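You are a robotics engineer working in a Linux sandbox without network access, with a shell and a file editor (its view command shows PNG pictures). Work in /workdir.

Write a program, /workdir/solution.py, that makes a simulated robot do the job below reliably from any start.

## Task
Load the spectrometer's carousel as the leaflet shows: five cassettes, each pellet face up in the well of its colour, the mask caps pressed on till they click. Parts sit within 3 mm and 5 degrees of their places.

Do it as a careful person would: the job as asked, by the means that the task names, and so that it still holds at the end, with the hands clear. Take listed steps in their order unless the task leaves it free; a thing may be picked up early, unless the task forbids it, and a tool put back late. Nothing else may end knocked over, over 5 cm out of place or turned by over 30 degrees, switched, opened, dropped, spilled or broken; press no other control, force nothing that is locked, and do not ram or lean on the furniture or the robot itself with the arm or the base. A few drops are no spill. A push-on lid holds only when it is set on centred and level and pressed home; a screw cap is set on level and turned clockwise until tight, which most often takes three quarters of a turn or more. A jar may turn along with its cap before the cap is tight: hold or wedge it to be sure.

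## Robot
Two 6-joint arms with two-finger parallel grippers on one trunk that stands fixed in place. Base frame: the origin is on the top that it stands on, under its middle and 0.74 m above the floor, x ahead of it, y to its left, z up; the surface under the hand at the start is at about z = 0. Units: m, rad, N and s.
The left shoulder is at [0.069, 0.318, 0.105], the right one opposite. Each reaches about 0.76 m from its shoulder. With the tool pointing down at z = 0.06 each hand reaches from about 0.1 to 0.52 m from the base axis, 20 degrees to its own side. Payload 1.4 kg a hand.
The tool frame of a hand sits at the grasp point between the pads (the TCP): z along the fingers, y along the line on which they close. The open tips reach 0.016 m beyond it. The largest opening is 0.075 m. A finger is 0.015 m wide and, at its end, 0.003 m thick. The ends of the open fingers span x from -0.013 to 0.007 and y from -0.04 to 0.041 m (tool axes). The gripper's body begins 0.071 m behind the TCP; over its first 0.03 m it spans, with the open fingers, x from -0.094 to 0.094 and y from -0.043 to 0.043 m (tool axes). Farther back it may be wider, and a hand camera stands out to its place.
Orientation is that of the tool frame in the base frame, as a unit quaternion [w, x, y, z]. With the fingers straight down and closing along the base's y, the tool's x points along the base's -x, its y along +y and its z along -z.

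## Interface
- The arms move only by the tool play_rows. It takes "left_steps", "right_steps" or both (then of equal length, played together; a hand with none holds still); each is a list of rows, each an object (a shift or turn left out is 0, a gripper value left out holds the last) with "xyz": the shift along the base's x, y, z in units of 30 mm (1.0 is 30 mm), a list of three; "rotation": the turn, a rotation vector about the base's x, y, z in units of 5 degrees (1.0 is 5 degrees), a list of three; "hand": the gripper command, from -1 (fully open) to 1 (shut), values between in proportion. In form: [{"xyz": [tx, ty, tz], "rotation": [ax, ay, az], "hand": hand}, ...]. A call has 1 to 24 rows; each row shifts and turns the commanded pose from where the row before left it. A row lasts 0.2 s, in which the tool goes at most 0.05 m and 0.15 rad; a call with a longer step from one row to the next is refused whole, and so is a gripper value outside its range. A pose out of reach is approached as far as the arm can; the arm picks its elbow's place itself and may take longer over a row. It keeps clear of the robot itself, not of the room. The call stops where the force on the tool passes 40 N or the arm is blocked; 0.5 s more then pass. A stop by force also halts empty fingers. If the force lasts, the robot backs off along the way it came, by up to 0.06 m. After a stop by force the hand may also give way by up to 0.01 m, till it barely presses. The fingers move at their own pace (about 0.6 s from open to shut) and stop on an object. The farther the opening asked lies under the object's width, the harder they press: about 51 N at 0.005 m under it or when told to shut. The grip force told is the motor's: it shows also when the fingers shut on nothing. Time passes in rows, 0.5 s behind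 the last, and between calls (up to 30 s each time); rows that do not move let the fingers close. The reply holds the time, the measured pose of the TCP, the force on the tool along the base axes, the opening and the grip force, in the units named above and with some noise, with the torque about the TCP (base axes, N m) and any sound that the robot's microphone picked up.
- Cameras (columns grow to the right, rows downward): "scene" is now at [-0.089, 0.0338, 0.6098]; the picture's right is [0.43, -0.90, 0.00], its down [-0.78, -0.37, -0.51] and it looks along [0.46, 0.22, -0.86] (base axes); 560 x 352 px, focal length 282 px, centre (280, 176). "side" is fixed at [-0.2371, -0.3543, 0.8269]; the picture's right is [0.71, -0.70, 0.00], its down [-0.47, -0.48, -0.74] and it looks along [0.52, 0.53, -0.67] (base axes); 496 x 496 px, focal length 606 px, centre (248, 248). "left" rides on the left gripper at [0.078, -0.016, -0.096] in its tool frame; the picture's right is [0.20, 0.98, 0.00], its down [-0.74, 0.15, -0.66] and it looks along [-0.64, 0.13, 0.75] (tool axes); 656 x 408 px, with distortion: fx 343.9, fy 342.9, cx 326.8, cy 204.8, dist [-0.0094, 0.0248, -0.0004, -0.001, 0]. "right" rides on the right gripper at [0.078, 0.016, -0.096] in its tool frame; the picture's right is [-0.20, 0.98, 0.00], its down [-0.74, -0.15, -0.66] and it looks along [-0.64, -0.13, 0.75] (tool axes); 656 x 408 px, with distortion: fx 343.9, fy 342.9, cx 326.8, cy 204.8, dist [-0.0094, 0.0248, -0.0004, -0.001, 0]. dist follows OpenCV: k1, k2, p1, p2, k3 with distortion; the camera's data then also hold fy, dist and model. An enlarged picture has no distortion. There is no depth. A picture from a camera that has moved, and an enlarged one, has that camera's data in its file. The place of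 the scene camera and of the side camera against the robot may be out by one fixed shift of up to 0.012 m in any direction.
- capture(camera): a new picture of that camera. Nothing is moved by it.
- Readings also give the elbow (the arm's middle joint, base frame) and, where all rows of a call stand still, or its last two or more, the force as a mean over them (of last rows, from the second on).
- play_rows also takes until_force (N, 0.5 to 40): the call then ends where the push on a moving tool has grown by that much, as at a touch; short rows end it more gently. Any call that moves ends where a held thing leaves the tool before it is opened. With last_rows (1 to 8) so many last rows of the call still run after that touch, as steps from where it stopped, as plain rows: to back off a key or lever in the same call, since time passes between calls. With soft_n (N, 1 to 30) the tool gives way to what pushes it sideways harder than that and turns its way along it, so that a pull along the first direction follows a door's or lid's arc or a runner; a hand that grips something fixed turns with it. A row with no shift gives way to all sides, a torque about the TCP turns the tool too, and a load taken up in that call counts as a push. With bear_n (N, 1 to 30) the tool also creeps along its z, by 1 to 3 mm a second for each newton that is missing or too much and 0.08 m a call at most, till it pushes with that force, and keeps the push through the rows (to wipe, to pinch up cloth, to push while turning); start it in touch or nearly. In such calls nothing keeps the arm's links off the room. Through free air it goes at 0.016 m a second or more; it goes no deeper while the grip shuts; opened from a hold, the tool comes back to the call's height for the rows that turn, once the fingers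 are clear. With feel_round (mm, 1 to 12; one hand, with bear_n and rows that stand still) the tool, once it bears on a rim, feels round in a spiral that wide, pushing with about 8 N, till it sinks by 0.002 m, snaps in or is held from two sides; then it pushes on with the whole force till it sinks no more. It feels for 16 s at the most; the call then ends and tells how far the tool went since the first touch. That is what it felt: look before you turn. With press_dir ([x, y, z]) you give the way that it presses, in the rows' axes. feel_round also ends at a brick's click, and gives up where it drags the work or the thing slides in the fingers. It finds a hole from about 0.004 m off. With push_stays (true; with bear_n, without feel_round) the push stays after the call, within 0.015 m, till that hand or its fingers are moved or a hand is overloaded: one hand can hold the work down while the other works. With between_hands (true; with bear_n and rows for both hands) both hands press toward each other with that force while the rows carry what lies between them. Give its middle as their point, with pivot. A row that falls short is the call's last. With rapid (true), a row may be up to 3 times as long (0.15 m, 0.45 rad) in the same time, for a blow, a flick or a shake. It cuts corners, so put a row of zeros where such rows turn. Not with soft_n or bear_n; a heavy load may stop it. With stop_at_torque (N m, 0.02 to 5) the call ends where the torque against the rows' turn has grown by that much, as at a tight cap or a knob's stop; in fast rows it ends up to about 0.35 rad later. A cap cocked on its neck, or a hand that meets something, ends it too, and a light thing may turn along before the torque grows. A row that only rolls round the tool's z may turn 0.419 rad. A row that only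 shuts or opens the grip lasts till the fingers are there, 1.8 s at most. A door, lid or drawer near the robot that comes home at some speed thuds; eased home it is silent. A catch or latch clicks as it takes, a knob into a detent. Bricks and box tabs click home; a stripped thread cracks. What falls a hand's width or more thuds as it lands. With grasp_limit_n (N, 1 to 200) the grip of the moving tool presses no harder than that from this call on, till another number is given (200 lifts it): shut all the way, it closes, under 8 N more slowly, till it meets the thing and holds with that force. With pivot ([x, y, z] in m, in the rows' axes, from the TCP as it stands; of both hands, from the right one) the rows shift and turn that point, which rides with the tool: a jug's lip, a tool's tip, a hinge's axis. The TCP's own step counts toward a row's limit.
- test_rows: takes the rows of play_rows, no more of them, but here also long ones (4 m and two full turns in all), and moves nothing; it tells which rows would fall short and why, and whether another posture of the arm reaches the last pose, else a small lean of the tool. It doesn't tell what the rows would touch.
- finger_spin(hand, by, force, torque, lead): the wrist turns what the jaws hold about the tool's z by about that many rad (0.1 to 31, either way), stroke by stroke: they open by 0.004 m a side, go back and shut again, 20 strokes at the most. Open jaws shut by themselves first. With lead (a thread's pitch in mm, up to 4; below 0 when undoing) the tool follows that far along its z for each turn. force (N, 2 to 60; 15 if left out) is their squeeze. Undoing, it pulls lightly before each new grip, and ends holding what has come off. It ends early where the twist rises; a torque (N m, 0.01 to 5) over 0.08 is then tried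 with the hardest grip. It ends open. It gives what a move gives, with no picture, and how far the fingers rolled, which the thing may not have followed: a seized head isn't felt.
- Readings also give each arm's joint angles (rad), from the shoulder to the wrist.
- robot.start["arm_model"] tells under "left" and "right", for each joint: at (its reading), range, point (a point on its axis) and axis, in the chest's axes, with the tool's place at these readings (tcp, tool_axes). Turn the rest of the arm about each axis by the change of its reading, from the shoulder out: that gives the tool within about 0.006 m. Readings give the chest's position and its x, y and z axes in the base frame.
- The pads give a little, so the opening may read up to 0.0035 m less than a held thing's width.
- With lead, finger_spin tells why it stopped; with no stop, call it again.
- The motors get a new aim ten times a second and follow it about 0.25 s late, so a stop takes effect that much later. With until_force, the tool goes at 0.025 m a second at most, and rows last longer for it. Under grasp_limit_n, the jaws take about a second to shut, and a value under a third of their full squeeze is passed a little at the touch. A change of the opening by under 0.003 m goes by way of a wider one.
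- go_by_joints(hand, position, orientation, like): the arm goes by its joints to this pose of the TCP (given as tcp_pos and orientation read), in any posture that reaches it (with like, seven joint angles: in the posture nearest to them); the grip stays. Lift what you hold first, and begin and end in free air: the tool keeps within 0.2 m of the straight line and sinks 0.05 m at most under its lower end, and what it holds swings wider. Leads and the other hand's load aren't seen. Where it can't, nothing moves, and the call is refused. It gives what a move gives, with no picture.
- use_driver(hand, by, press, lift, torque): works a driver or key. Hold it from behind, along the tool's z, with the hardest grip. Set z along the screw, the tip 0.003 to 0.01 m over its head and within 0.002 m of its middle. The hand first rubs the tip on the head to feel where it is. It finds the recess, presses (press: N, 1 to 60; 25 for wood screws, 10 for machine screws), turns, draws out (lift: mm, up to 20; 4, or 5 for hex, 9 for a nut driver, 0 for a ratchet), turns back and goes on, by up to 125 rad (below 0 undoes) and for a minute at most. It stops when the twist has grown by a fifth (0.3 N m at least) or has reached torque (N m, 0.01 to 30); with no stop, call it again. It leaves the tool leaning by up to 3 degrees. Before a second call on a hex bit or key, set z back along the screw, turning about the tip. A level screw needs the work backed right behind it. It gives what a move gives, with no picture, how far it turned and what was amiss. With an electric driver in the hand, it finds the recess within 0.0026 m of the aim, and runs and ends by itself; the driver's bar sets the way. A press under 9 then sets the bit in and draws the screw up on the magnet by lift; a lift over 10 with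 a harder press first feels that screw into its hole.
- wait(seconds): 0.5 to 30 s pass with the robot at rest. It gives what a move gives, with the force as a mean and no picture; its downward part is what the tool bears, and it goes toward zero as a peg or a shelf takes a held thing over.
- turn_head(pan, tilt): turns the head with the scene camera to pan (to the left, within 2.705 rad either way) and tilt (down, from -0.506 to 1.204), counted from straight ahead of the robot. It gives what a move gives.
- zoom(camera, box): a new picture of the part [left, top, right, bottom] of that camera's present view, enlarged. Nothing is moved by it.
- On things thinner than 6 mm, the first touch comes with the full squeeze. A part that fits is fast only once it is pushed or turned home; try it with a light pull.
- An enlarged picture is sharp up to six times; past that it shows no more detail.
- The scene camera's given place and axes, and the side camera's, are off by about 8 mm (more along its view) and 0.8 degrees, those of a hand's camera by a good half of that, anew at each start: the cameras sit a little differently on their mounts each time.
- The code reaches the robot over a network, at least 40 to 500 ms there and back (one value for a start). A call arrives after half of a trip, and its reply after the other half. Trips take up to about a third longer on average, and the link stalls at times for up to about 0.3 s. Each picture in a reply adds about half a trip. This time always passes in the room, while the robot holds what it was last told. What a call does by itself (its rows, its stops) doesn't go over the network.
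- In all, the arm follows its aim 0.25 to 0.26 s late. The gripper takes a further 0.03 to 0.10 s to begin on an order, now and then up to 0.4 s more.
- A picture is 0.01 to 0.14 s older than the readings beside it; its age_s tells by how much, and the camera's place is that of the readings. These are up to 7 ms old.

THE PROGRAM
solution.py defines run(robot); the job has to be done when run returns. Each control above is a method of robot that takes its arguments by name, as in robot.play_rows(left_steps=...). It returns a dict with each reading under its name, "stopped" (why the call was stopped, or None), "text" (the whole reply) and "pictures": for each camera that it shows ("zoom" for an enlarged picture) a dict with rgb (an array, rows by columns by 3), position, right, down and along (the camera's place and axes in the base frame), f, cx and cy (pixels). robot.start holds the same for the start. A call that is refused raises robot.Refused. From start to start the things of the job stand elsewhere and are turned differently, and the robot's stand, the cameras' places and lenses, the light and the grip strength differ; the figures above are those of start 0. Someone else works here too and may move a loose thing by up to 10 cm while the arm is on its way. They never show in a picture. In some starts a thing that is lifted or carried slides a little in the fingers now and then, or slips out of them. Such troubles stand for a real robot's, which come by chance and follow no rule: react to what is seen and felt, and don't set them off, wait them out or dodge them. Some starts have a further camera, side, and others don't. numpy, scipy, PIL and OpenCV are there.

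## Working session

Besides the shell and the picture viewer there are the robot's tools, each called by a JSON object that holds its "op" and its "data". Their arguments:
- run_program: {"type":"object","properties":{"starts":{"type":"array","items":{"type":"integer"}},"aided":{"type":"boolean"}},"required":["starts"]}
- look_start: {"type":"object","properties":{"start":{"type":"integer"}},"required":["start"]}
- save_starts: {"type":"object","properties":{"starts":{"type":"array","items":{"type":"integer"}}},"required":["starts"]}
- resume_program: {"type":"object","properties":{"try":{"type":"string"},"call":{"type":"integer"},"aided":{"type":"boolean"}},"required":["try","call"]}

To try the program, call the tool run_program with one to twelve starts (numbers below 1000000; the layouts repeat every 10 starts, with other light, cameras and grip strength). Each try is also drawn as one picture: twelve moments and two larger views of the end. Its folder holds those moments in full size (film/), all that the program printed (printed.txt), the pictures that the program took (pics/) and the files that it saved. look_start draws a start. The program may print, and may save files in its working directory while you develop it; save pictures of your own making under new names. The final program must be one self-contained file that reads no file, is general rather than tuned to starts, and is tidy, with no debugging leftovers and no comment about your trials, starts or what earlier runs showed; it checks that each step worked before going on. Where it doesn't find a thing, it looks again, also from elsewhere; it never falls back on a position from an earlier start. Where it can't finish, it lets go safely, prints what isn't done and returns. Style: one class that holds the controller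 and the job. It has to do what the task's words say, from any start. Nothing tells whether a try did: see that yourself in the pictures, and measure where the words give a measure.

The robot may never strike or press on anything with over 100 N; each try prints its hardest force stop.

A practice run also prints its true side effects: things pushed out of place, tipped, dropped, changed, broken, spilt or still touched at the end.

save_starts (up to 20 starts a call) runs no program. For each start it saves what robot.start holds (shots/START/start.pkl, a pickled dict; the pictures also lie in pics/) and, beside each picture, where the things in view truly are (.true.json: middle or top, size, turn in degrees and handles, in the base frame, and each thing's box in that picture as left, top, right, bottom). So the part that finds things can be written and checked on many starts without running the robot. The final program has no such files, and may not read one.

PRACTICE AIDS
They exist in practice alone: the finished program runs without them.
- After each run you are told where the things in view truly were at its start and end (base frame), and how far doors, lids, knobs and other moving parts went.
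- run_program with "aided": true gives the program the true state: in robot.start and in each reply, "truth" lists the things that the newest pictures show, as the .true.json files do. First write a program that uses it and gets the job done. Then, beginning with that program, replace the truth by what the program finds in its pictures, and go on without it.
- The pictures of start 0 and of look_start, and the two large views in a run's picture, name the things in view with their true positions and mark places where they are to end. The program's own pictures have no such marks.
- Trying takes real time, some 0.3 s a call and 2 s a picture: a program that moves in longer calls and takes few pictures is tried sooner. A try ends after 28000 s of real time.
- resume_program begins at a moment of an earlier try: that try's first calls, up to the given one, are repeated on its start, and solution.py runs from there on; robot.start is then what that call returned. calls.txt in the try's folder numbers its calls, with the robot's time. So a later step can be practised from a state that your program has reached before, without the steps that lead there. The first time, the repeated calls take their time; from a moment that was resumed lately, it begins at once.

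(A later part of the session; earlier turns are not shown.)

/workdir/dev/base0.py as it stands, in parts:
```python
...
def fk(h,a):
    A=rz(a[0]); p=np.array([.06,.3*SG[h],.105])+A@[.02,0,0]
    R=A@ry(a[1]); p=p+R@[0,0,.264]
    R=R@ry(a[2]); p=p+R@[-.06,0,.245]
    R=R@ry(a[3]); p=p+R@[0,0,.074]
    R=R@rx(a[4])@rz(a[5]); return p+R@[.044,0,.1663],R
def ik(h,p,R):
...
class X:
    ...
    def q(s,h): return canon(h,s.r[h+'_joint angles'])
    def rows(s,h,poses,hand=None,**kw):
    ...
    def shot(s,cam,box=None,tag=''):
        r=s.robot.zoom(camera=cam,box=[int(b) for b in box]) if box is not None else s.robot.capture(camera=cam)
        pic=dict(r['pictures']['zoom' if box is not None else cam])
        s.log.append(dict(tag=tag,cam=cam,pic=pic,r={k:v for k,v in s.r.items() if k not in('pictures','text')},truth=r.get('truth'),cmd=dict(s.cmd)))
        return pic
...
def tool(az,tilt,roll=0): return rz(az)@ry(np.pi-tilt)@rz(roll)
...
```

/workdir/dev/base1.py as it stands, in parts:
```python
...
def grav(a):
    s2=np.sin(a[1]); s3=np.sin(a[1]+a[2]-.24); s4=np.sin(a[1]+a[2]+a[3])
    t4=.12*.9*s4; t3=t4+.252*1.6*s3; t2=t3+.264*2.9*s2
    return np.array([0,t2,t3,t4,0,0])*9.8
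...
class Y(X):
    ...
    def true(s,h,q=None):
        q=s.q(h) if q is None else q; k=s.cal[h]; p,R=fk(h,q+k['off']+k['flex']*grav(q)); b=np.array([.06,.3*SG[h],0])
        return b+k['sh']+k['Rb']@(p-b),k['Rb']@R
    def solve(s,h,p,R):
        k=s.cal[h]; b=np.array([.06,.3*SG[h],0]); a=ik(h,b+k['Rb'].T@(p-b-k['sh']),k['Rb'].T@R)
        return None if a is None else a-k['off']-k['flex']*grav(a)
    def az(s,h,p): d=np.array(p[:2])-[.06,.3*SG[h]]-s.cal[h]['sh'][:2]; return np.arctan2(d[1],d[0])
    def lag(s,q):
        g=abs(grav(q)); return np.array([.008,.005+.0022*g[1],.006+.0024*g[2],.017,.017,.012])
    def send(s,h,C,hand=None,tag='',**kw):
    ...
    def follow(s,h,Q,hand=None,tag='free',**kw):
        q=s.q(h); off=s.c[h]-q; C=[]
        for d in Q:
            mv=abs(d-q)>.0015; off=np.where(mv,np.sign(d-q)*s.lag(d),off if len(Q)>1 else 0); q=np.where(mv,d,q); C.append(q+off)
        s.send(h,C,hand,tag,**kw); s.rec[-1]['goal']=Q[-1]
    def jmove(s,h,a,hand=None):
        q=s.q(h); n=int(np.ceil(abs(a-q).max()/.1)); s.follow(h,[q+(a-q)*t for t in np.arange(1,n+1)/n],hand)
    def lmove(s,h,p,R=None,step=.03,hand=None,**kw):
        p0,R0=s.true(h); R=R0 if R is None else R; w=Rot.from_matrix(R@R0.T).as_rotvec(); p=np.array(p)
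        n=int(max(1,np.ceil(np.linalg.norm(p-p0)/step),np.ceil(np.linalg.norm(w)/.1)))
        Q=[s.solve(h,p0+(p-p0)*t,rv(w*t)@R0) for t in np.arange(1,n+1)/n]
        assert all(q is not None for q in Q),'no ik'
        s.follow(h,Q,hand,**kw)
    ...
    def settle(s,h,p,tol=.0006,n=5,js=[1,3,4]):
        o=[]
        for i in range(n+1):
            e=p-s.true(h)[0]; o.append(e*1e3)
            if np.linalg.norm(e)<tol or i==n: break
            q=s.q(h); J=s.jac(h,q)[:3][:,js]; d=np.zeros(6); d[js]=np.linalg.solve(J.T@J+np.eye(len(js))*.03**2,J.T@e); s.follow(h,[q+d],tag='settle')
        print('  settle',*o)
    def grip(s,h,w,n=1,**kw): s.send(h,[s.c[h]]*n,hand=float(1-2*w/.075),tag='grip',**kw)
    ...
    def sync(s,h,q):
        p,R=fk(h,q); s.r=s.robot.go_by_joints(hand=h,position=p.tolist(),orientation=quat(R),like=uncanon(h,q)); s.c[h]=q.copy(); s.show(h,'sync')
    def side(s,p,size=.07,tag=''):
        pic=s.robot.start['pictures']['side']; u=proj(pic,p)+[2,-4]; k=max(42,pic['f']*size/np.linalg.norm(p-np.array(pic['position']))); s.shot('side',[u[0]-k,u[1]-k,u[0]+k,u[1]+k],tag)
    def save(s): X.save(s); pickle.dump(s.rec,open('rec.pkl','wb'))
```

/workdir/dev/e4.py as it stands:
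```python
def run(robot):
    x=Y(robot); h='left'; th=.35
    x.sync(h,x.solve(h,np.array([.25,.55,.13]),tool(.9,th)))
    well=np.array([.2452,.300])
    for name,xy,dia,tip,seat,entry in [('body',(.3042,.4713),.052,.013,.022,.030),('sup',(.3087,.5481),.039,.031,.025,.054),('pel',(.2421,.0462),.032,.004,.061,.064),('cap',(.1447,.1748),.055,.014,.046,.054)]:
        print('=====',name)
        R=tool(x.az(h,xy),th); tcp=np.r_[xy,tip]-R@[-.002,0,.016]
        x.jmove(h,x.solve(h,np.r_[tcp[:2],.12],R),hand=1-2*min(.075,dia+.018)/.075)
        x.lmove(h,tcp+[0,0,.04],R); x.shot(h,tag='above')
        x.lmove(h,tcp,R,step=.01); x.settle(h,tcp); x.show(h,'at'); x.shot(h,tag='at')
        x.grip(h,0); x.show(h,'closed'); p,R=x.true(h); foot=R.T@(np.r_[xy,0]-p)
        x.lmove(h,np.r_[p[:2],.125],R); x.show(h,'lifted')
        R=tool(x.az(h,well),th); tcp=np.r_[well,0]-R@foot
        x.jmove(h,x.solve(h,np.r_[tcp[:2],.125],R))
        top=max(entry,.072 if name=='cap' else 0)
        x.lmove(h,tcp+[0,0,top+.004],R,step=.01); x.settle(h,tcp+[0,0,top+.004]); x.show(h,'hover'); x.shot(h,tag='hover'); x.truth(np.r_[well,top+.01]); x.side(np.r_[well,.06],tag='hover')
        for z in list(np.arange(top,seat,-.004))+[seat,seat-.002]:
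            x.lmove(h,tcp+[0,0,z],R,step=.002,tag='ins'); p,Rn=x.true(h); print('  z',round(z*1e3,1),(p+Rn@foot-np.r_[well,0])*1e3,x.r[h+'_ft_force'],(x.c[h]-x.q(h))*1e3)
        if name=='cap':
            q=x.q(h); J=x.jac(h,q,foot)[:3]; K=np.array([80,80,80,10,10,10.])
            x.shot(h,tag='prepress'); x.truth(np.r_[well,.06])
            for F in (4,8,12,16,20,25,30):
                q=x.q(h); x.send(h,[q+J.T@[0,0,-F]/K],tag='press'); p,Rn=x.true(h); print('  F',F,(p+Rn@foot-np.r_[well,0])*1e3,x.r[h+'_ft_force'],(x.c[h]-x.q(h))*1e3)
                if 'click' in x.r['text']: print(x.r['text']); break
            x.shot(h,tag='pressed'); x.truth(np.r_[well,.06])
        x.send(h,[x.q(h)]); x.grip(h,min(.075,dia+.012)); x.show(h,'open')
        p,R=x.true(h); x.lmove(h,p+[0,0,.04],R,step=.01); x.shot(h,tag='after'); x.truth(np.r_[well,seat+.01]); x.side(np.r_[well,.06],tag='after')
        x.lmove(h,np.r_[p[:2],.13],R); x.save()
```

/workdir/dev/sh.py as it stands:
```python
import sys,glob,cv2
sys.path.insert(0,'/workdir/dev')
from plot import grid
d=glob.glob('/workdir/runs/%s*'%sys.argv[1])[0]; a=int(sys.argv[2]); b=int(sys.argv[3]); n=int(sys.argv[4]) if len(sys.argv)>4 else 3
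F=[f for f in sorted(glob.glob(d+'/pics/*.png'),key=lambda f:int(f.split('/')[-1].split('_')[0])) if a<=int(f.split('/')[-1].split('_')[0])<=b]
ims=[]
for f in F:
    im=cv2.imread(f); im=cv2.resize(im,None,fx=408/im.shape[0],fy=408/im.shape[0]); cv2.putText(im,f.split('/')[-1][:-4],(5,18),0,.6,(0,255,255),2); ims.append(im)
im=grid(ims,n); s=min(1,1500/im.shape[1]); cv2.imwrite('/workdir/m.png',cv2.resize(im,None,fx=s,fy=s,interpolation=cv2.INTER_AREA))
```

View /workdir/m.png

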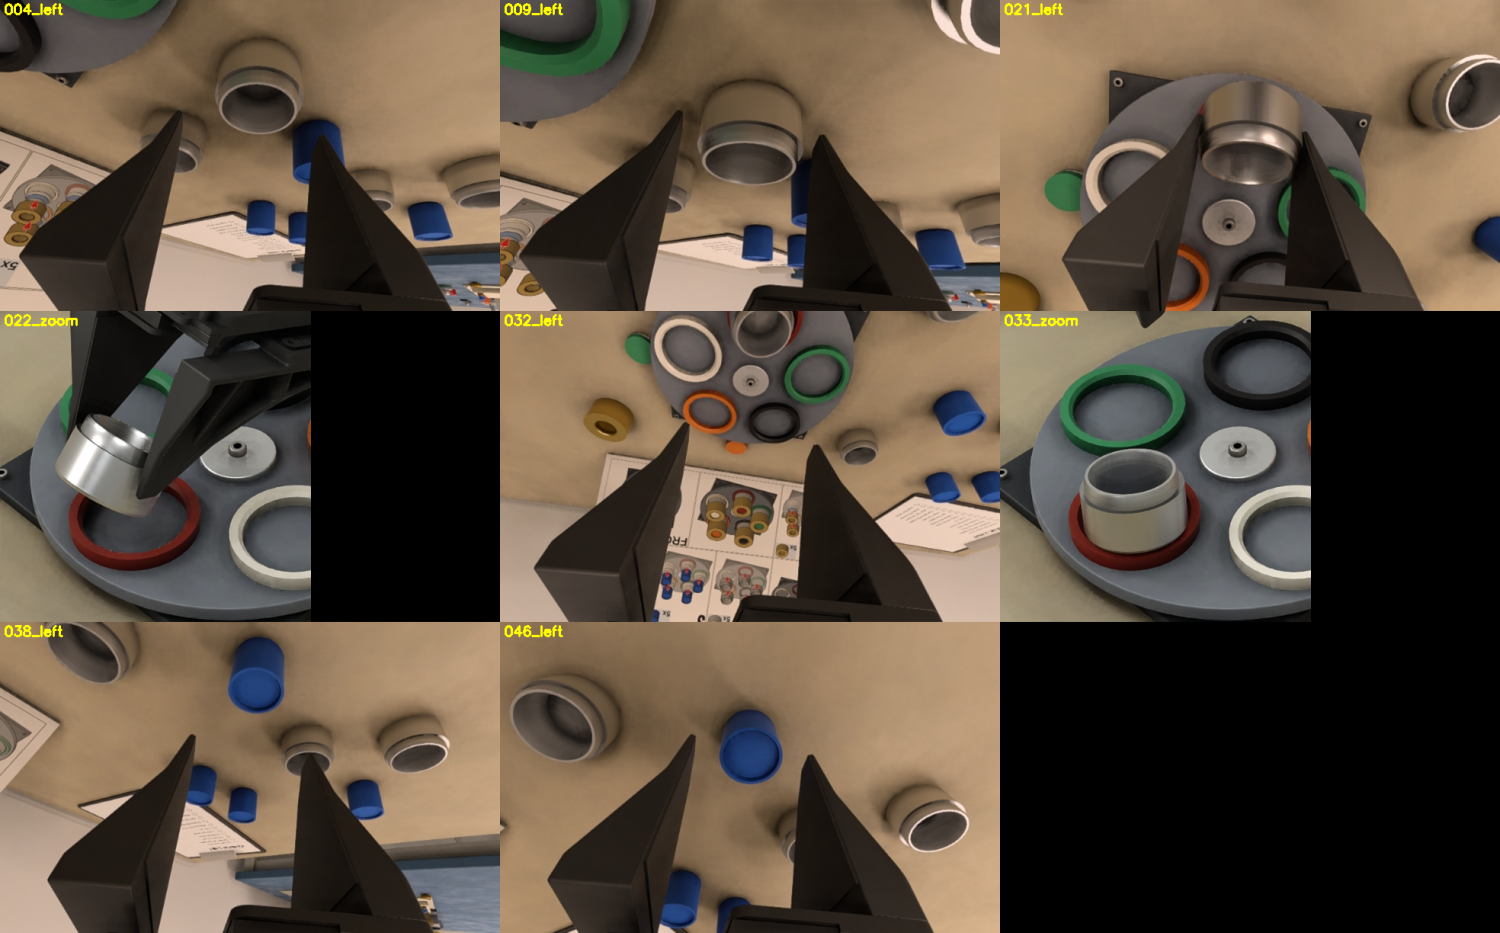

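```bash
cd /workdir/dev; cat > e5.py <<'E'
def where(x,p):
    T=x.robot.wait(seconds=.5); x.r=T; t=min(T['truth'],key=lambda t:np.linalg.norm(np.array(t['centre'][:2])-p[:2])); return np.array(t['centre']),t['tilt']
def run(robot):
    x=Y(robot); h='left'; th=.35
    x.sync(h,x.solve(h,np.array([.25,.55,.13]),tool(.9,th)))
    xy=np.array([.3042,.4713]); dia=.052; first=True
    for th,dx,tip in [(.35,-.002,.013),(.35,-.006,.013),(.35,-.010,.013),(.35,.002,.013),(.35,-.006,.005),(0,-.002,.013),(0,-.006,.013),(0,-.004,.005)]:
        R=tool(x.az(h,xy),th); tcp=np.r_[xy,tip]-R@[dx,0,.016]
        x.lmove(h,tcp+[0,0,.04],R,hand=-1)
        if first: x.shot(h); first=False
        x.lmove(h,tcp,R,step=.01); x.settle(h,tcp,tol=.001)
        x.grip(h,0); a=where(x,xy); p,R=x.true(h); op=x.r[h+'_opening']; x.shot(h,tag='closed')
        x.lmove(h,p+[0,0,.02],R); b=where(x,xy); x.r=robot.wait(seconds=4); c=where(x,xy); x.side(np.r_[xy,.04],.05)
        print('tilt',th,'dx',dx,'tip',tip,'op',op,x.r[h+'_opening'],'closed',a[0]*1e3,a[1],'lift',b[0]*1e3,b[1],'later',c[0]*1e3,c[1])
        x.lmove(h,p+[0,0,.001],R,step=.005); x.grip(h,.075); x.lmove(h,p+[0,0,.04],R); d=where(x,xy); print(' down',d[0]*1e3,d[1]); xy=d[0][:2]
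        if d[1]>5: break
    x.save()
    x.sync(h,ik(h,np.array([.40,.3,.2]),tool(0,.35)))
    p0,R0=fk(h,x.c[h])
    for phi in (0,.8,1.57,-1.57):
      for th in (-.3,0,.35,.7):
        o=[]
        for z in (.02,.12):
            R=tool(phi,th); rs=[r for r in np.arange(.30,.04,-.0125) if ik(h,np.array([.06+r,.3,z]),R) is not None]
            if not rs: o.append(None); continue
            P=[(np.array([.06+rs[0],.3,.15]),R)]+[(np.array([.06+r,.3,z]),R) for r in rs]; rows=[]; a,A=p0,R0
            for p,R in P: rows.append({'xyz':((p-a)/.03).tolist(),'rotation':(Rot.from_matrix(R@A.T).as_rotvec()/np.radians(5)).tolist()}); a,A=p,R
            t=robot.test_rows(left_steps=rows)['text']; import re
            m=re.search(r'row (\d+): ([^;]*)',t); o.append((z,round(rs[-1],3),(round(([9]+rs)[int(m.group(1))-1],3),m.group(2)[:30]) if m else 'ok'))
        print(phi,th,o)
    print(t)
E
cat base0.py base1.py e5.py > ../solution.py
```

```text
(no output)
```

{"op": "run_program", "data": {"starts": [0], "aided": true}}

```text
start 0: the program ran to its end; ended at 161 s after 168 calls; force stops 0; side effects: none; picture: runs/008_start0/film.png
truly, at the start (base frame, m): cassette body middle [0.195, 0.449, 0.016], turned 84.0 degrees; pellet support middle [0.309, 0.548, 0.02], turned -110.0 degrees; red ore pellet middle [0.114, 0.092, 0.006], turned -127.0 degrees; cassette body middle [0.311, 0.653, 0.016], turned -99.0 degrees; pellet support middle [0.454, 0.652, 0.02], turned -24.0 degrees; white ore pellet middle [0.342, -0.016, 0.006], turned -166.0 degrees; cassette body middle [0.219, 0.687, 0.016], turned -163.0 degrees; pellet support middle [0.114, 0.51, 0.02], turned 167.0 degrees; orange ore pellet middle [0.449, 0.301, 0.006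], turned -168.0 degrees; cassette body middle [0.304, 0.471, 0.016], turned -119.0 degrees; pellet support middle [0.433, 0.72, 0.02], turned 152.0 degrees; black ore pellet middle [0.242, 0.046, 0.006], turned 112.0 degrees; cassette body middle [0.399, 0.473, 0.016], turned 77.0 degrees; pellet support middle [0.281, 0.769, 0.02], turned 156.0 degrees; green ore pellet middle [0.314, 0.178, 0.006], turned 65.0 degrees; mask cap middle [0.145, 0.175, 0.015], turned 150.0 degrees
truly, at the end (base frame, m): cassette body middle [0.195, 0.449, 0.016], turned 84.0 degrees; pellet support middle [0.309, 0.548, 0.02], turned -110.0 degrees; red ore pellet middle [0.114, 0.092, 0.006], turned -127.0 degrees; cassette body middle [0.311, 0.653, 0.016], turned -99.0 degrees; pellet support middle [0.454, 0.652, 0.02], turned -24.0 degrees; white ore pellet middle [0.342, -0.016, 0.006], turned -166.0 degrees; cassette body middle [0.219, 0.687, 0.016], turned -163.0 degrees; pellet support middle [0.114, 0.51, 0.02], turned 167.0 degrees; orange ore pellet middle [0.449, 0.301, 0.006], turned -168.0 degrees; cassette body middle [0.29, 0.465, 0.016], turned -120.0 degrees; pellet support middle [0.433, 0.72, 0.02], turned 152.0 degrees; black ore pellet middle [0.242, 0.046, 0.006], turned 112.0 degrees; cassette body middle [0.399, 0.473, 0.016], turned 77.0 degrees; pellet support middle [0.281, 0.769, 0.02], turned 156.0 degrees; green ore pellet middle [0.314, 0.178, 0.006], turned 65.0 degrees; mask cap middle [0.145, 0.175, 0.015], turned 150.0 degrees
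s at th'))]
0 0 [(0.02, np.float64(0.05), (np.float64(0.15), "the arm would meet the robot's")), (0.12, np.float64(0.062), (np.float64(0.075), "the arm would meet the robot's"))]
0 0.35 [(0.02, np.float64(0.05), (np.float64(0.187), "the arm would meet the robot's")), (0.12, np.float64(0.05), (np.float64(0.112), "the arm would meet the robot's"))]
0 0.7 [(0.02, np.float64(0.112), (np.float64(0.175), "the arm would meet the robot's")), (0.12, np.float64(0.075), (np.float64(0.187), "the arm would meet the robot's"))]
0.8 -0.3 [(0.02, np.float64(0.05), (9, 'joint 4 at its end (1 is at th')), (0.12, np.float64(0.1), (9, 'joint 4 at its end (1 is at th'))]
0.8 0 [(0.02, np.float64(0.05), (np.float64(0.087), "the arm would meet the robot's")), (0.12, np.float64(0.075), (np.float64(0.087), "the arm would meet the robot's"))]
0.8 0.35 [(0.02, np.float64(0.05), (np.float64(0.112), "the arm would meet the robot's")), (0.12, np.float64(0.075), (np.float64(0.075), "the arm would meet the robot's"))]
0.8 0.7 [(0.02, np.float64(0.075), (np.float64(0.112), "the arm would meet the robot's")), (0.12, np.float64(0.112), 'ok')]
1.57 -0.3 [(0.02, np.float64(0.05), (np.float64(0.112), "the arm would meet the robot's")), (0.12, np.float64(0.1), (np.float64(0.1), "the arm would meet the robot's"))]
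1.57 0 [(0.02, np.float64(0.05), (np.float64(0.125), "the arm would meet the robot's")), (0.12, np.float64(0.1), (np.float64(0.1), "the arm would meet the robot's"))]
1.57 0.35 [(0.02, np.float64(0.05), (np.float64(0.125), "the arm would meet the robot's")), (0.12, np.float64(0.125), 'ok')]
1.57 0.7 [(0.02, np.float64(0.187), (9, 'joint 4 at its end (1 is at th')), (0.12, np.float64(0.2), (9, 'joint 4 at its end (1 is at th'))]
-1.57 -0.3 [(0.02, np.float64(0.05), (np.float64(0.112), "the arm would meet the robot's")), (0.12, np.float64(0.1), (np.float64(0.1), "the arm would meet the robot's"))]
-1.57 0 [(0.02, np.float64(0.05), (np.float64(0.125), "the arm would meet the robot's")), (0.12, np.float64(0.1), (np.float64(0.1), "the arm would meet the robot's"))]
-1.57 0.35 [(0.02, np.float64(0.05), (np.float64(0.125), "the arm would meet the robot's")), (0.12, np.float64(0.125), 'ok')]
-1.57 0.7 [(0.02, np.float64(0.187), (9, 'joint 4 at its end (1 is at th')), (0.12, np.float64(0.2), (9, 'joint 4 at its end (1 is at th'))]
left hand would fall short: row 1 (row 1: joint 4 at its end (1 is at the shoulder); short by 0.002 m and 0.07 rad; another posture of the arm reaches the last pose)
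```

```bash
cd /workdir; cat runs/008_start0/printed.txt | sed 's/np.float64//g'; python3 dev/sh.py 008 1 999 4
```

```text
sync p [244.8 546.  133.4] tilt 18.2 lag [ -3.2  -6.6  24.8 -51.6 -15.7 -80.9] F [0.1, 4.2, 3.9] op 0.0752 0.0 t 1.4
  settle [1.5 3.7 0.6] [-0.9  0.7 -0.2] [-0.1 -0.6 -0.7]
tilt 0.35 dx -0.002 tip 0.013 op 0.0506 0.0506 closed [305. 471.  16.] 0 lift [302. 469.  32.] 1 later [303. 469.  33.] 1
 down [301. 470.  16.] 0
  settle [3.6 2.3 0.4] [-1.6  0.4 -1.4] [-0.4 -0.1 -0.9]
tilt 0.35 dx -0.006 tip 0.013 op 0.0507 0.0507 closed [301. 470.  16.] 0 lift [296. 466.  33.] 1 later [297. 467.  34.] 1
 down [299. 469.  16.] 0
  settle [ 3.1  3.1 -0. ] [ 1.5 -0.4 -0.1] [-0.4 -0.1 -1.2] [-0.   0.  -0.3]
tilt 0.35 dx -0.01 tip 0.013 op 0.0498 0.0498 closed [299. 469.  16.] 0 lift [294. 465.  33.] 1 later [295. 466.  34.] 1
 down [295. 468.  16.] 0
  settle [ 4.5  2.5 -0.6] [ 1.5  1.8 -1.1] [-0.2 -0.3 -1.5] [ 0.5 -0.2 -0.9] [-1.1  0.2 -0.6] [ 0.4 -1.  -0.6]
tilt 0.35 dx 0.002 tip 0.013 op 0.0506 0.0506 closed [295. 469.  16.] 0 lift [293. 467.  36.] 1 later [293. 468.  36.] 1
 down [293. 467.  16.] 0
  settle [3.8 3.4 0.5] [3.8 3.1 0.1] [3.5 3.8 0.5] [3.3 3.8 0.1] [3.4 3.1 0.5] [ 0.8 -1.  -0.3]
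tilt 0.35 dx -0.006 tip 0.005 op 0.0509 0.0509 closed [293. 468.  16.] 0 lift [290. 466.  33.] 1 later [290. 466.  33.] 1
 down [292. 467.  16.] 0
  settle [ 1.8  2.8 -0.3] [-0.4  0.4  0.5]
tilt 0 dx -0.002 tip 0.013 op 0.0507 0.0509 closed [293. 465.  16.] 0 lift [292. 464.  32.] 1 later [292. 465.  32.] 1
 down [292. 465.  16.] 0
  settle [ 1.5  0.7 -1.4] [-1.2  0.2  0.4] [0.2 0.3 0.2]
tilt 0 dx -0.006 tip 0.013 op 0.0503 0.0503 closed [293. 464.  16.] 0 lift [292. 464.  33.] 1 later [292. 464.  33.] 1
 down [290. 465.  16.] 0
  settle [ 1.4  1.5 -0.5] [-0.3  0.1 -0.3]
tilt 0 dx -0.004 tip 0.005 op 0.0508 0.0508 closed [291. 464.  16.] 0 lift [290. 463.  33.] 0 later [290. 464.  34.] 0
 down [290. 465.  16.] 0
sync p [406.4 298.1 187. ] tilt 17.1 lag [  5.  -12.7 -19.4  43.7   3.2  10. ] F [-0.2, -1.5, -2.5] op 0.0748 0.0 t 157.7
0 -0.3 [(0.02, (0.05), (9, 'joint 4 at its end (1 is at th')), (0.12, (0.1), (9, 'joint 4 at its end (1 is at th'))]
0 0 [(0.02, (0.05), ((0.15), "the arm would meet the robot's")), (0.12, (0.062), ((0.075), "the arm would meet the robot's"))]
0 0.35 [(0.02, (0.05), ((0.187), "the arm would meet the robot's")), (0.12, (0.05), ((0.112), "the arm would meet the robot's"))]
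0 0.7 [(0.02, (0.112), ((0.175), "the arm would meet the robot's")), (0.12, (0.075), ((0.187), "the arm would meet the robot's"))]
0.8 -0.3 [(0.02, (0.05), (9, 'joint 4 at its end (1 is at th')), (0.12, (0.1), (9, 'joint 4 at its end (1 is at th'))]
0.8 0 [(0.02, (0.05), ((0.087), "the arm would meet the robot's")), (0.12, (0.075), ((0.087), "the arm would meet the robot's"))]
0.8 0.35 [(0.02, (0.05), ((0.112), "the arm would meet the robot's")), (0.12, (0.075), ((0.075), "the arm would meet the robot's"))]
0.8 0.7 [(0.02, (0.075), ((0.112), "the arm would meet the robot's")), (0.12, (0.112), 'ok')]
1.57 -0.3 [(0.02, (0.05), ((0.112), "the arm would meet the robot's")), (0.12, (0.1), ((0.1), "the arm would meet the robot's"))]
1.57 0 [(0.02, (0.05), ((0.125), "the arm would meet the robot's")), (0.12, (0.1), ((0.1), "the arm would meet the robot's"))]
1.57 0.35 [(0.02, (0.05), ((0.125), "the arm would meet the robot's")), (0.12, (0.125), 'ok')]
1.57 0.7 [(0.02, (0.187), (9, 'joint 4 at its end (1 is at th')), (0.12, (0.2), (9, 'joint 4 at its end (1 is at th'))]
-1.57 -0.3 [(0.02, (0.05), ((0.112), "the arm would meet the robot's")), (0.12, (0.1), ((0.1), "the arm would meet the robot's"))]
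-1.57 0 [(0.02, (0.05), ((0.125), "the arm would meet the robot's")), (0.12, (0.1), ((0.1), "the arm would meet the robot's"))]
-1.57 0.35 [(0.02, (0.05), ((0.125), "the arm would meet the robot's")), (0.12, (0.125), 'ok')]
-1.57 0.7 [(0.02, (0.187), (9, 'joint 4 at its end (1 is at th')), (0.12, (0.2), (9, 'joint 4 at its end (1 is at th'))]
left hand would fall short: row 1 (row 1: joint 4 at its end (1 is at the shoulder); short by 0.002 m and 0.07 rad; another posture of the arm reaches the last pose)
```

View /workdir/m.png

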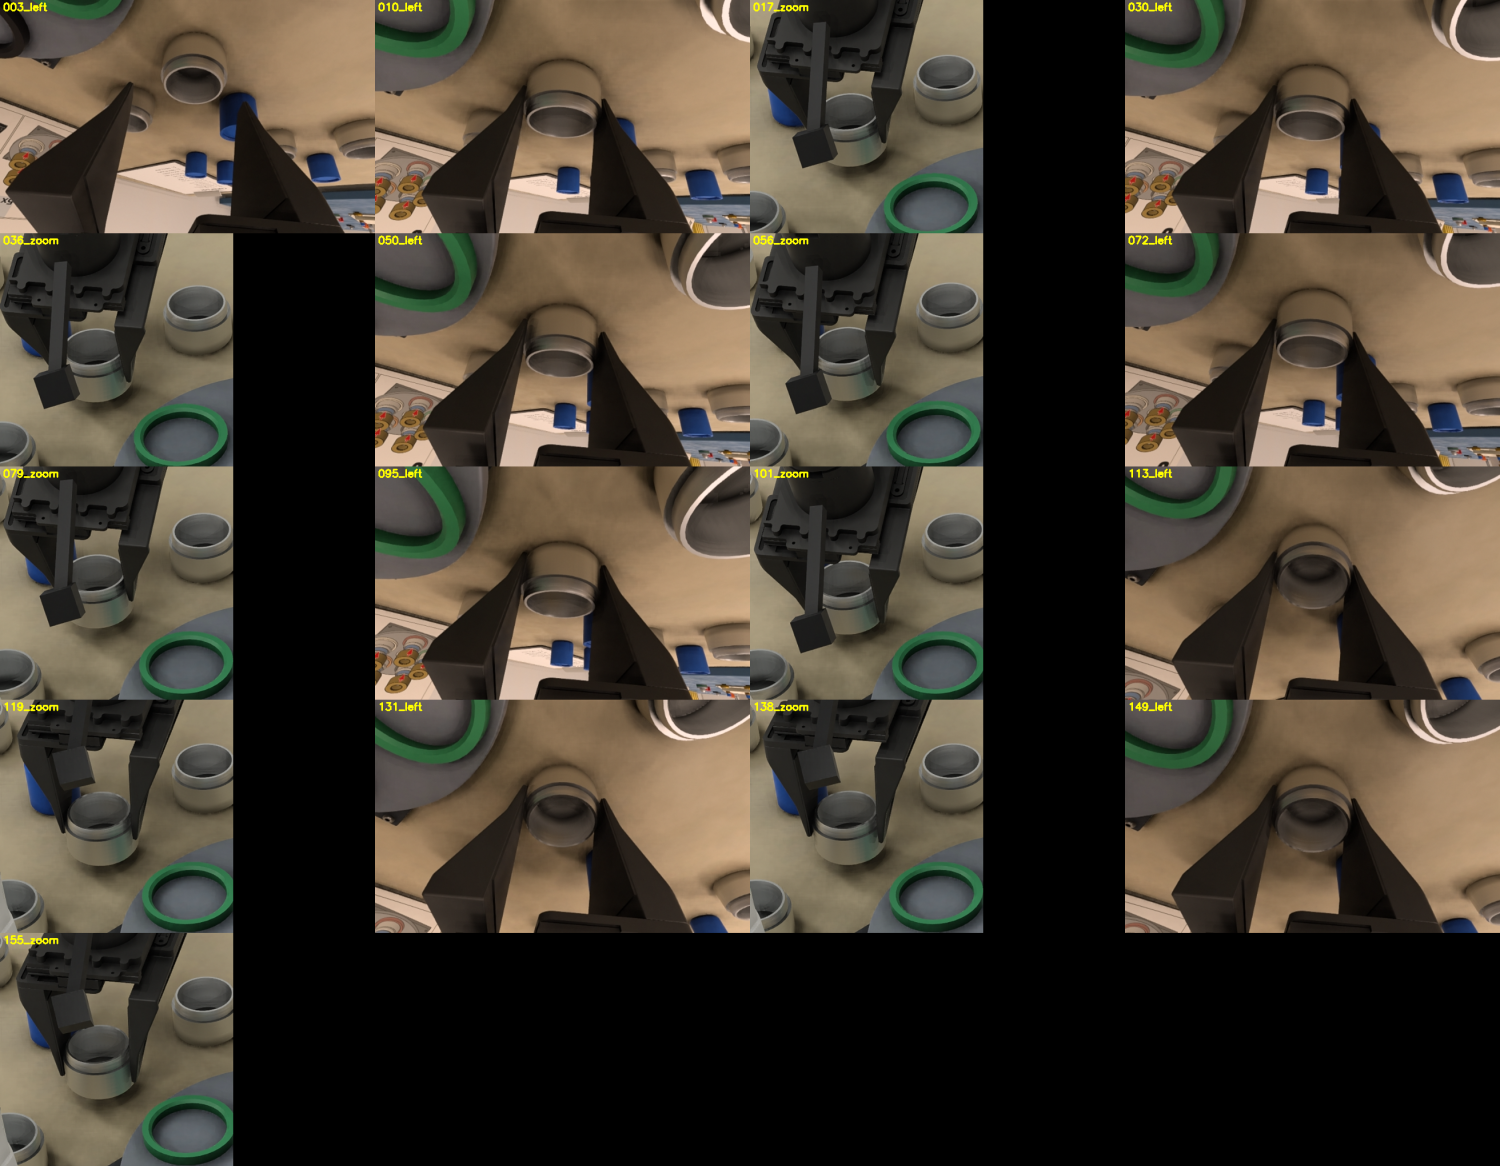

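```bash
cd /workdir/dev; python3 - <<'E'
import pickle,numpy as np
from base0 import *
np.set_printoptions(precision=3,suppress=True,linewidth=200)
R=pickle.load(open('../runs/007_start0/rec.pkl','rb'))
for r in R[:18]:
    t=r['r']; print(r['tag'],r['n'],t['clock'],t['left_tcp_pos'],fk('left',r['c'])[0],r['q'],t['left_opening'],t['left_ft_force'])
print(R[7]['r']['text'])
E
```

```text
free 4 2.8 [0.2937, 0.4716, 0.1223] [0.294 0.476 0.125] [ 0.604 -0.131  1.965  0.911 -0.049  0.01 ] 0.0698 [4.4, 3.3, 2.6]
free 2 3.8 [0.2899, 0.4706, 0.072] [0.293 0.476 0.066] [ 0.609 -0.099  2.135  0.731 -0.047  0.007] 0.0698 [1.5, -1.7, 2.6]
free 4 5.4 [0.2947, 0.4748, 0.0342] [0.292 0.475 0.026] [ 0.614 -0.052  2.255  0.538 -0.042  0.014] 0.0698 [1.3, -1.3, 4.4]
settle 1 6.2 [0.2952, 0.4766, 0.0325] [0.295 0.481 0.031] [ 0.613 -0.045  2.257  0.529 -0.054  0.014] 0.0698 [-4.9, -2.2, -0.1]
settle 1 7.0 [0.2947, 0.4766, 0.0332] [0.292 0.475 0.036] [ 0.611 -0.047  2.255  0.532 -0.057  0.014] 0.0698 [0.7, 2.2, -0.3]
grip 1 8.6 [0.2946, 0.4765, 0.0333] [0.292 0.475 0.036] [ 0.611 -0.047  2.255  0.534 -0.057  0.014] 0.0511 [1.3, 2.1, 0.1]
free 4 10.0 [0.2968, 0.4793, 0.1298] [0.293 0.476 0.138] [ 0.614 -0.117  1.927  0.923 -0.057  0.014] 0.0511 [0.7, -0.3, -3.9]
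free 7 12.0 [0.2382, 0.2995, 0.1316] [0.232 0.298 0.127] [-0.035 -0.574  2.213  1.103 -0.029  0.021] 0.0511 [1.7, 0.2, 2.9]
free 7 13.4 [0.2346, 0.3006, 0.0969] [0.239 0.3   0.065] [-0.03  -0.586  2.353  0.993 -0.028  0.024] 0.0511 [2.3, -1.9, 3.1]
settle 2 14.5 [0.2398, 0.3021, 0.0894] [0.24  0.304 0.064] [-0.031 -0.384  2.26   1.056 -0.038  0.026] 0.0511 [-3.4, 2.1, -5.3]
settle 2 15.5 [0.2404, 0.3008, 0.0872] [0.24  0.298 0.061] [-0.03  -0.234  2.173  1.14  -0.029  0.03 ] 0.0511 [-4.3, 1.5, -4.6]
settle 2 16.4 [0.2413, 0.3018, 0.0844] [0.239 0.304 0.058] [-0.028 -0.091  2.093  1.218 -0.031  0.031] 0.0511 [-4.2, 0.7, -3.4]
settle 2 17.4 [0.2343, 0.3011, 0.0841] [0.23  0.299 0.059] [-0.026  0.044  2.019  1.326 -0.024  0.035] 0.0511 [-5.4, 1.4, -3.5]
settle 1 18.2 [0.2387, 0.3014, 0.0759] [0.236 0.304 0.053] [-0.026  0.171  1.962  1.367 -0.026  0.037] 0.0511 [-4.8, 0.2, -4.0]
ins 12 21.5 [0.2362, 0.3015, 0.0924] [0.239 0.302 0.061] [-0.035 -0.56   2.356  0.983 -0.042  0.016] 0.0511 [2.9, 0.4, 3.1]
ins 17 25.5 [0.2371, 0.3009, 0.0928] [0.239 0.3   0.056] [-0.03  -0.559  2.354  0.979 -0.029  0.024] 0.0511 [3.7, -1.8, 2.6]
ins 19 29.9 [0.239, 0.3009, 0.0903] [0.239 0.306 0.053] [-0.03  -0.55   2.36   0.969 -0.028  0.028] 0.0511 [3.1, -1.6, 1.5]
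ins 19 34.3 [0.2371, 0.3007, 0.0898] [0.239 0.305 0.051] [-0.03  -0.55   2.36   0.974 -0.029  0.023] 0.0505 [3.2, 0.3, 3.5]
clock: 12.0
left_tcp_pos: [0.2382, 0.2995, 0.1316]
left_orientation: [0.198, 0.025, 0.98, 0.012]
left_ft_force: [1.7, 0.2, 2.9]
left_torque: [0.05, -0.13, 0.07]
left_opening: 0.0511
left_finger_force: 50.6
left_joint angles: [0.035, -0.574, 0.0, 2.213, 1.103, 1.6, -0.021]
left_elbow: [-0.0627, 0.3036, 0.3267]
right_tcp_pos: [0.3982, -0.295, 0.1212]
right_orientation: [-0.01, -0.01, 1.0, 0.007]
right_ft_force: [-0.1, 0.2, 0.4]
right_torque: [0.01, 0.0, 0.0]
right_opening: 0.0748
right_finger_force: 0.0
right_joint angles: [0.009, 0.452, 0.0, 1.288, 1.421, 1.557, -0.012]
right_elbow: [0.1963, -0.2987, 0.3412]
left joints allow a turn about the tool's z of: [2.269, -2.443]
chest position: [-0.0, 0.0002, 0.1048]
chest axes: [[1.0, 0.0, 0.0], [0.0, 1.0, 0.0], [0.0, 0.0, 1.0]]
head pan, tilt: [0.445, 1.038]
```

View /workdir/runs/007_start0/film.png

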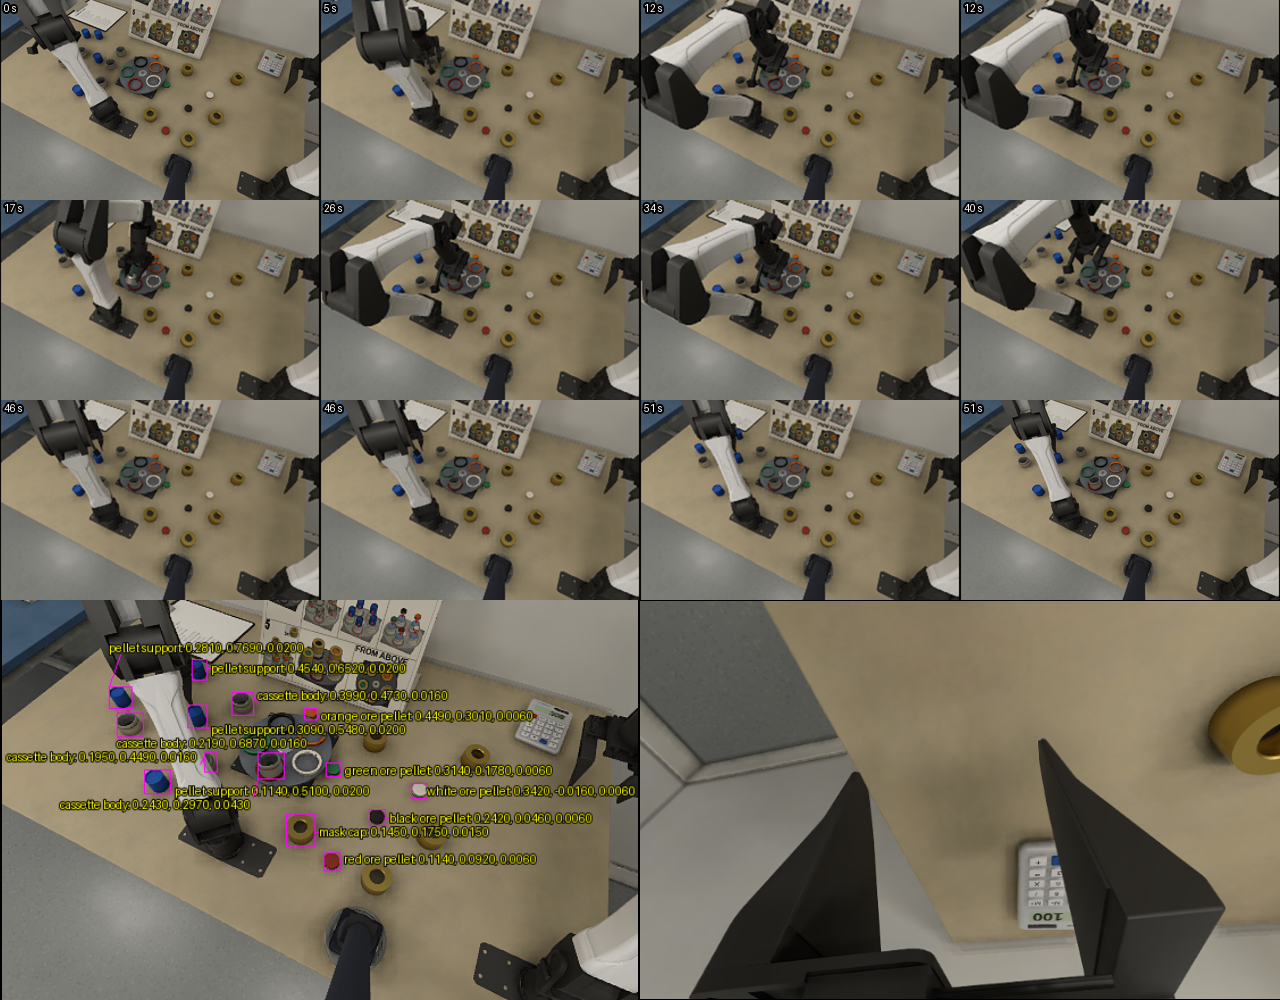

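```bash
cd /workdir/dev; cat > f2.py <<'E'
import pickle,numpy as np,sys
from base0 import *
exec(open('base1.py').read())
R=sum([pickle.load(open(f,'rb')) for f in sys.argv[1:]],[])
for j in range(6):
    o={}
    for r in R:
        if r['tag'] not in('free','settle') or 'goal' not in r: continue
        d=r['goal'][j]-r['q0'][j]
        if abs(d)<.0016: continue
        o.setdefault((r['tag'],int(np.sign(d)),'big' if abs(d)>.03 else 'small'),[]).append(((r['c'][j]-r['q'][j])*1e3,(r['q'][j]-r['goal'][j])*1e3,grav(r['q'])[j]))
    for k in sorted(o): v=np.array(o[k]); print(j,k,len(v),'lag,err,g',v.mean(0),v.std(0))
E
python3 f2.py ../runs/008_start0/rec.pkl
```

```text
0 ('free', -1, 'big') 1 lag,err,g [  4.5 -12.5   0. ] [0. 0. 0.]
0 ('free', -1, 'small') 4 lag,err,g [-3.5 -4.4  0. ] [0.6 0.8 0. ]
0 ('free', 1, 'small') 13 lag,err,g [7.7 0.2 0. ] [3.4 3.4 0. ]
1 ('free', -1, 'big') 11 lag,err,g [-13.1  -0.2   3.8] [5.9 6.  0.9]
1 ('free', -1, 'small') 10 lag,err,g [-24.3  10.4   4.1] [6.2 4.9 1. ]
1 ('free', 1, 'big') 12 lag,err,g [16.2 -2.3  4. ] [4.  3.9 0.9]
1 ('free', 1, 'small') 7 lag,err,g [14.7  0.2  4.5] [5.1 3.3 0.9]
1 ('settle', 1, 'small') 11 lag,err,g [15.6 -2.8  3.5] [1.8 2.1 0.6]
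2 ('free', -1, 'big') 18 lag,err,g [-19.4   3.6   4.1] [5.9 5.8 0.2]
2 ('free', 1, 'big') 19 lag,err,g [15.   0.5  4. ] [3.9 3.9 0.2]
2 ('free', 1, 'small') 3 lag,err,g [16.6 -0.6  4.1] [2.2 2.5 0.2]
3 ('free', -1, 'big') 19 lag,err,g [-29.6  12.6   0.3] [6.6 6.6 0.2]
3 ('free', -1, 'small') 2 lag,err,g [-20.    3.    0.4] [0.1 0.1 0. ]
3 ('free', 1, 'big') 17 lag,err,g [ 32.9 -15.9   0.3] [7.3 7.3 0.2]
3 ('free', 1, 'small') 1 lag,err,g [16.5  0.5  0.4] [0. 0. 0.]
3 ('settle', -1, 'small') 15 lag,err,g [-22.9   5.9   0.3] [9.5 9.5 0.1]
3 ('settle', 1, 'small') 3 lag,err,g [17.8 -0.8  0.3] [1.7 1.7 0.2]
4 ('free', -1, 'small') 7 lag,err,g [-11.9  -4.8   0. ] [1.6 1.3 0. ]
4 ('free', 1, 'small') 13 lag,err,g [16.  1.  0.] [2.8 2.8 0. ]
4 ('settle', -1, 'small') 13 lag,err,g [-15.1  -1.9   0. ] [3.9 3.9 0. ]
4 ('settle', 1, 'small') 4 lag,err,g [16.6  0.4  0. ] [1.6 1.6 0. ]
5 ('free', -1, 'big') 1 lag,err,g [-6.2 -5.8  0. ] [0. 0. 0.]
5 ('free', -1, 'small') 6 lag,err,g [-9.1 -2.8  0. ] [2.6 2.4 0. ]
5 ('free', 1, 'small') 13 lag,err,g [12.6 -0.8  0. ] [2.9 3.1 0. ]
```

```bash
cd /workdir/dev; python3 - <<'E'
s=open('base1.py').read()
s=s.replace("s.send(h,C,hand,tag,**kw); s.rec","s.send(h,C+[C[-1]]*(2 if abs(Q[-1]-s.q(h)).max()>.03 else 1),hand,tag,**kw); s.rec")
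s=s.replace("[.008,.005+.0022*g[1],.006+.0024*g[2],.017,.017,.012]","[.007,.005+.0027*g[1],.006+.0024*g[2],.018,.016,.011]")
open('base1.py','w').write(s)
s=open('e4.py').read()
s=s.replace("well=np.array([.2452,.300])","well=np.array([.3718,.3411])").replace("[-.002,0,.016]","[-.003,0,.016]").replace(".032,.004,",".032,.0055,").replace(".039,.031,",".039,.032,")
s=s.replace("x.jmove(h,x.solve(h,np.r_[tcp[:2],.12],R),hand","x.jmove(h,x.solve(h,np.r_[tcp[:2],.13],R),hand")
s=s.replace("        R=tool(x.az(h,xy),th); tcp=","        R=tool(x.az(h,xy)+(-.9 if name=='cap' else 0),th); tcp=")
open('e4.py','w').write(s)
E
cat base0.py base1.py e4.py > ../solution.py
```

```text
(no output)
```

{"op": "run_program", "data": {"starts": [0], "aided": true}}

```text
start 0: the program ran to its end; ended at 177 s after 144 calls; force stops 0; side effects: none; picture: runs/009_start0/film.png
truly, at the start (base frame, m): cassette body middle [0.195, 0.449, 0.016], turned 84.0 degrees; pellet support middle [0.309, 0.548, 0.02], turned -110.0 degrees; red ore pellet middle [0.114, 0.092, 0.006], turned -127.0 degrees; cassette body middle [0.311, 0.653, 0.016], turned -99.0 degrees; pellet support middle [0.454, 0.652, 0.02], turned -24.0 degrees; white ore pellet middle [0.342, -0.016, 0.006], turned -166.0 degrees; cassette body middle [0.219, 0.687, 0.016], turned -163.0 degrees; pellet support middle [0.114, 0.51, 0.02], turned 167.0 degrees; orange ore pellet middle [0.449, 0.301, 0.006], turned -168.0 degrees; cassette body middle [0.304, 0.471, 0.016], turned -119.0 degrees; pellet support middle [0.433, 0.72, 0.02], turned 152.0 degrees; black ore pellet middle [0.242, 0.046, 0.006], turned 112.0 degrees; cassette body middle [0.399, 0.473, 0.016], turned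 77.0 degrees; pellet support middle [0.281, 0.769, 0.02], turned 156.0 degrees; green ore pellet middle [0.314, 0.178, 0.006], turned 65.0 degrees; mask cap middle [0.145, 0.175, 0.015], turned 150.0 degrees
truly, at the end (base frame, m): cassette body middle [0.195, 0.449, 0.016], turned 84.0 degrees; pellet support middle [0.371, 0.341, 0.046], turned -160.0 degrees; red ore pellet middle [0.114, 0.092, 0.006], turned -127.0 degrees; cassette body middle [0.311, 0.653, 0.016], turned -99.0 degrees; pellet support middle [0.454, 0.652, 0.02], turned -24.0 degrees; white ore pellet middle [0.342, -0.016, 0.006], turned -166.0 degrees; cassette body middle [0.219, 0.687, 0.016], turned -163.0 degrees; pellet support middle [0.114, 0.51, 0.02], turned 167.0 degrees; orange ore pellet middle [0.449, 0.301, 0.006], turned -168.0 degrees; cassette body middle [0.371, 0.341, 0.038], turned -146.0 degrees; pellet support middle [0.433, 0.72, 0.02], turned 152.0 degrees; black ore pellet middle [0.37, 0.341, 0.068], turned 175.0 degrees; cassette body middle [0.399, 0.473, 0.016], turned 77.0 degrees; green ore pellet middle [0.314, 0.178, 0.006], turned 65.0 degrees; mask cap middle [0.371, 0.341, 0.062], turned -89.0 degrees; mask cap middle [0.475, -0.106, 0.015], turned -121.0 degrees
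 -14.7 -12.1]
open p [362.1 340.7  81.8] tilt 19.9 lag [ 2.  1.  2. -1. -4.  0.] F [2.5, 0.5, 1.4] op 0.0443 0.0 t 120.0
   truth black ore pellet [0.372, 0.342, 0.068] 0 [0.062, 0.073]
===== cap
  settle [-0.8  0.9 -0.4] [-0.4  0.4  0.3] [ 0.5 -0.8  0.5] [ 0.1 -0.5  0.5] [ 0.1 -1.   0.5] [-0.3 -0.7  0.4]
at p [148.4 183.1  27.6] tilt 19.8 lag [ -2.   -8.3   0.  -18.6  18.2   0. ] F [-1.0, -0.5, 1.1] op 0.0734 0.0 t 137.4
closed p [148.5 182.4  27.4] tilt 20.3 lag [ -9.   -6.3  -2.  -16.6   9.2 -11. ] F [-2.4, -1.6, 0.7] op 0.0536 50.9 t 139.2
lifted p [146.5 182.9 124.3] tilt 20.3 lag [ 11.8   3.2 -17.5  14.1  12.6  12.2] F [0.0, 1.7, -4.8] op 0.0536 50.7 t 141.0
  settle [ 2.5 -0.7  0.2] [ 1.1  1.  -0.5] [1.2 0.2 0.5] [ 0.7  0.3 -0.1] [ 0.7  0.6 -0.1] [ 0.8 -0.3 -0.1]
hover p [362.7 340.5 103.5] tilt 19.6 lag [  0.    0.    0.  -21.  -13.8   0. ] F [0.2, -0.4, 0.1] op 0.0536 50.9 t 152.8
   truth mask cap [0.371, 0.34, 0.092] 0 [0.076, 0.107]
  z 72.0 [-1.6  0.1 71.5] [4.9, -0.2, 2.6] [ -6.8 -15.1  16.5 -22.9 -17.6   0.1]
  z 68.0 [-0.9 -0.4 68.2] [4.4, 0.7, 2.4] [ -2.8 -15.1  16.9 -21.  -12.7 -11.9]
  z 64.0 [-1.4 -0.1 64.1] [1.1, -1.4, 3.1] [  2.1  13.2  19.1 -25.1   9.2 -11.9]
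  z 60.0 [-1.5  0.1 59.9] [0.0, 0.2, 3.0] [ -6.6  13.2  16.1 -22.3 -15.7  -9.9]
  z 56.0 [-2.6 -1.3 55.3] [-0.2, 0.6, 3.2] [ -2.6  15.6  13.9 -24.5 -15.7  -7.9]
  z 52.0 [-3.2  0.8 53.3] [0.6, -0.8, 5.9] [  3.   17.1  20.6 -33.8 -14.7   8.9]
  z 48.0 [-2.2 -0.1 48.7] [-0.1, 0.9, 2.5] [ -4.1  22.5  13.  -22.2 -10.7   8.9]
  z 46.0 [-2.   0.8 46.3] [0.2, -1.7, 5.1] [  2.9  21.1  12.6 -20.4  14.2   5.9]
  | heard: snap
  z 44.0 [-1.2 -0.7 45.1] [0.1, 0.7, 7.5] [ -4.1  20.7  14.8 -22.6 -14.8 -12.3]
   truth mask cap [0.371, 0.341, 0.062] 0 [0.046, 0.077]
  F 4 [-1.7 -0.9 45.6] [4.0, 0.5, 6.0] [-0.1 15.9 14.7 17.1 -1.  -2. ]
  F 8 [-1.7 -0.7 45.6] [3.9, -0.8, 9.5] [-2.1 27.8 29.4 38.3 -1.9 -0. ]
  F 12 [-2.4 -0.8 44.4] [4.3, 0.8, 11.1] [-0.2 39.7 42.1 57.4  0.1 -0. ]
  F 16 [-4.  -1.6 43.6] [1.1, 1.0, 12.3] [ 1.7 55.5 56.8 72.6  0.2 -0.1]
  F 20 [-5.  -1.7 42.5] [0.6, 0.9, 17.3] [-0.3 67.4 71.5 94.7  0.2 -0.1]
  F 25 [-7.2 -1.3 39.7] [0.9, 1.3, 20.3] [ -2.4  83.8  84.9 120.7   0.3  -0.1]
  F 30 [-8.6 -2.6 36.4] [1.5, -0.2, 25.9] [  1.5  95.2 107.3 143.6  -1.7   1.9]
   truth mask cap [0.371, 0.341, 0.061] 0 [0.046, 0.077]
open p [357.7 338.8  68.6] tilt 19.2 lag [ 0. 16.  0.  6.  4.  0.] F [1.0, 1.8, 2.7] op 0.0665 0.1 t 173.4
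   truth mask cap [0.371, 0.341, 0.062] 0 [0.046, 0.077]
```

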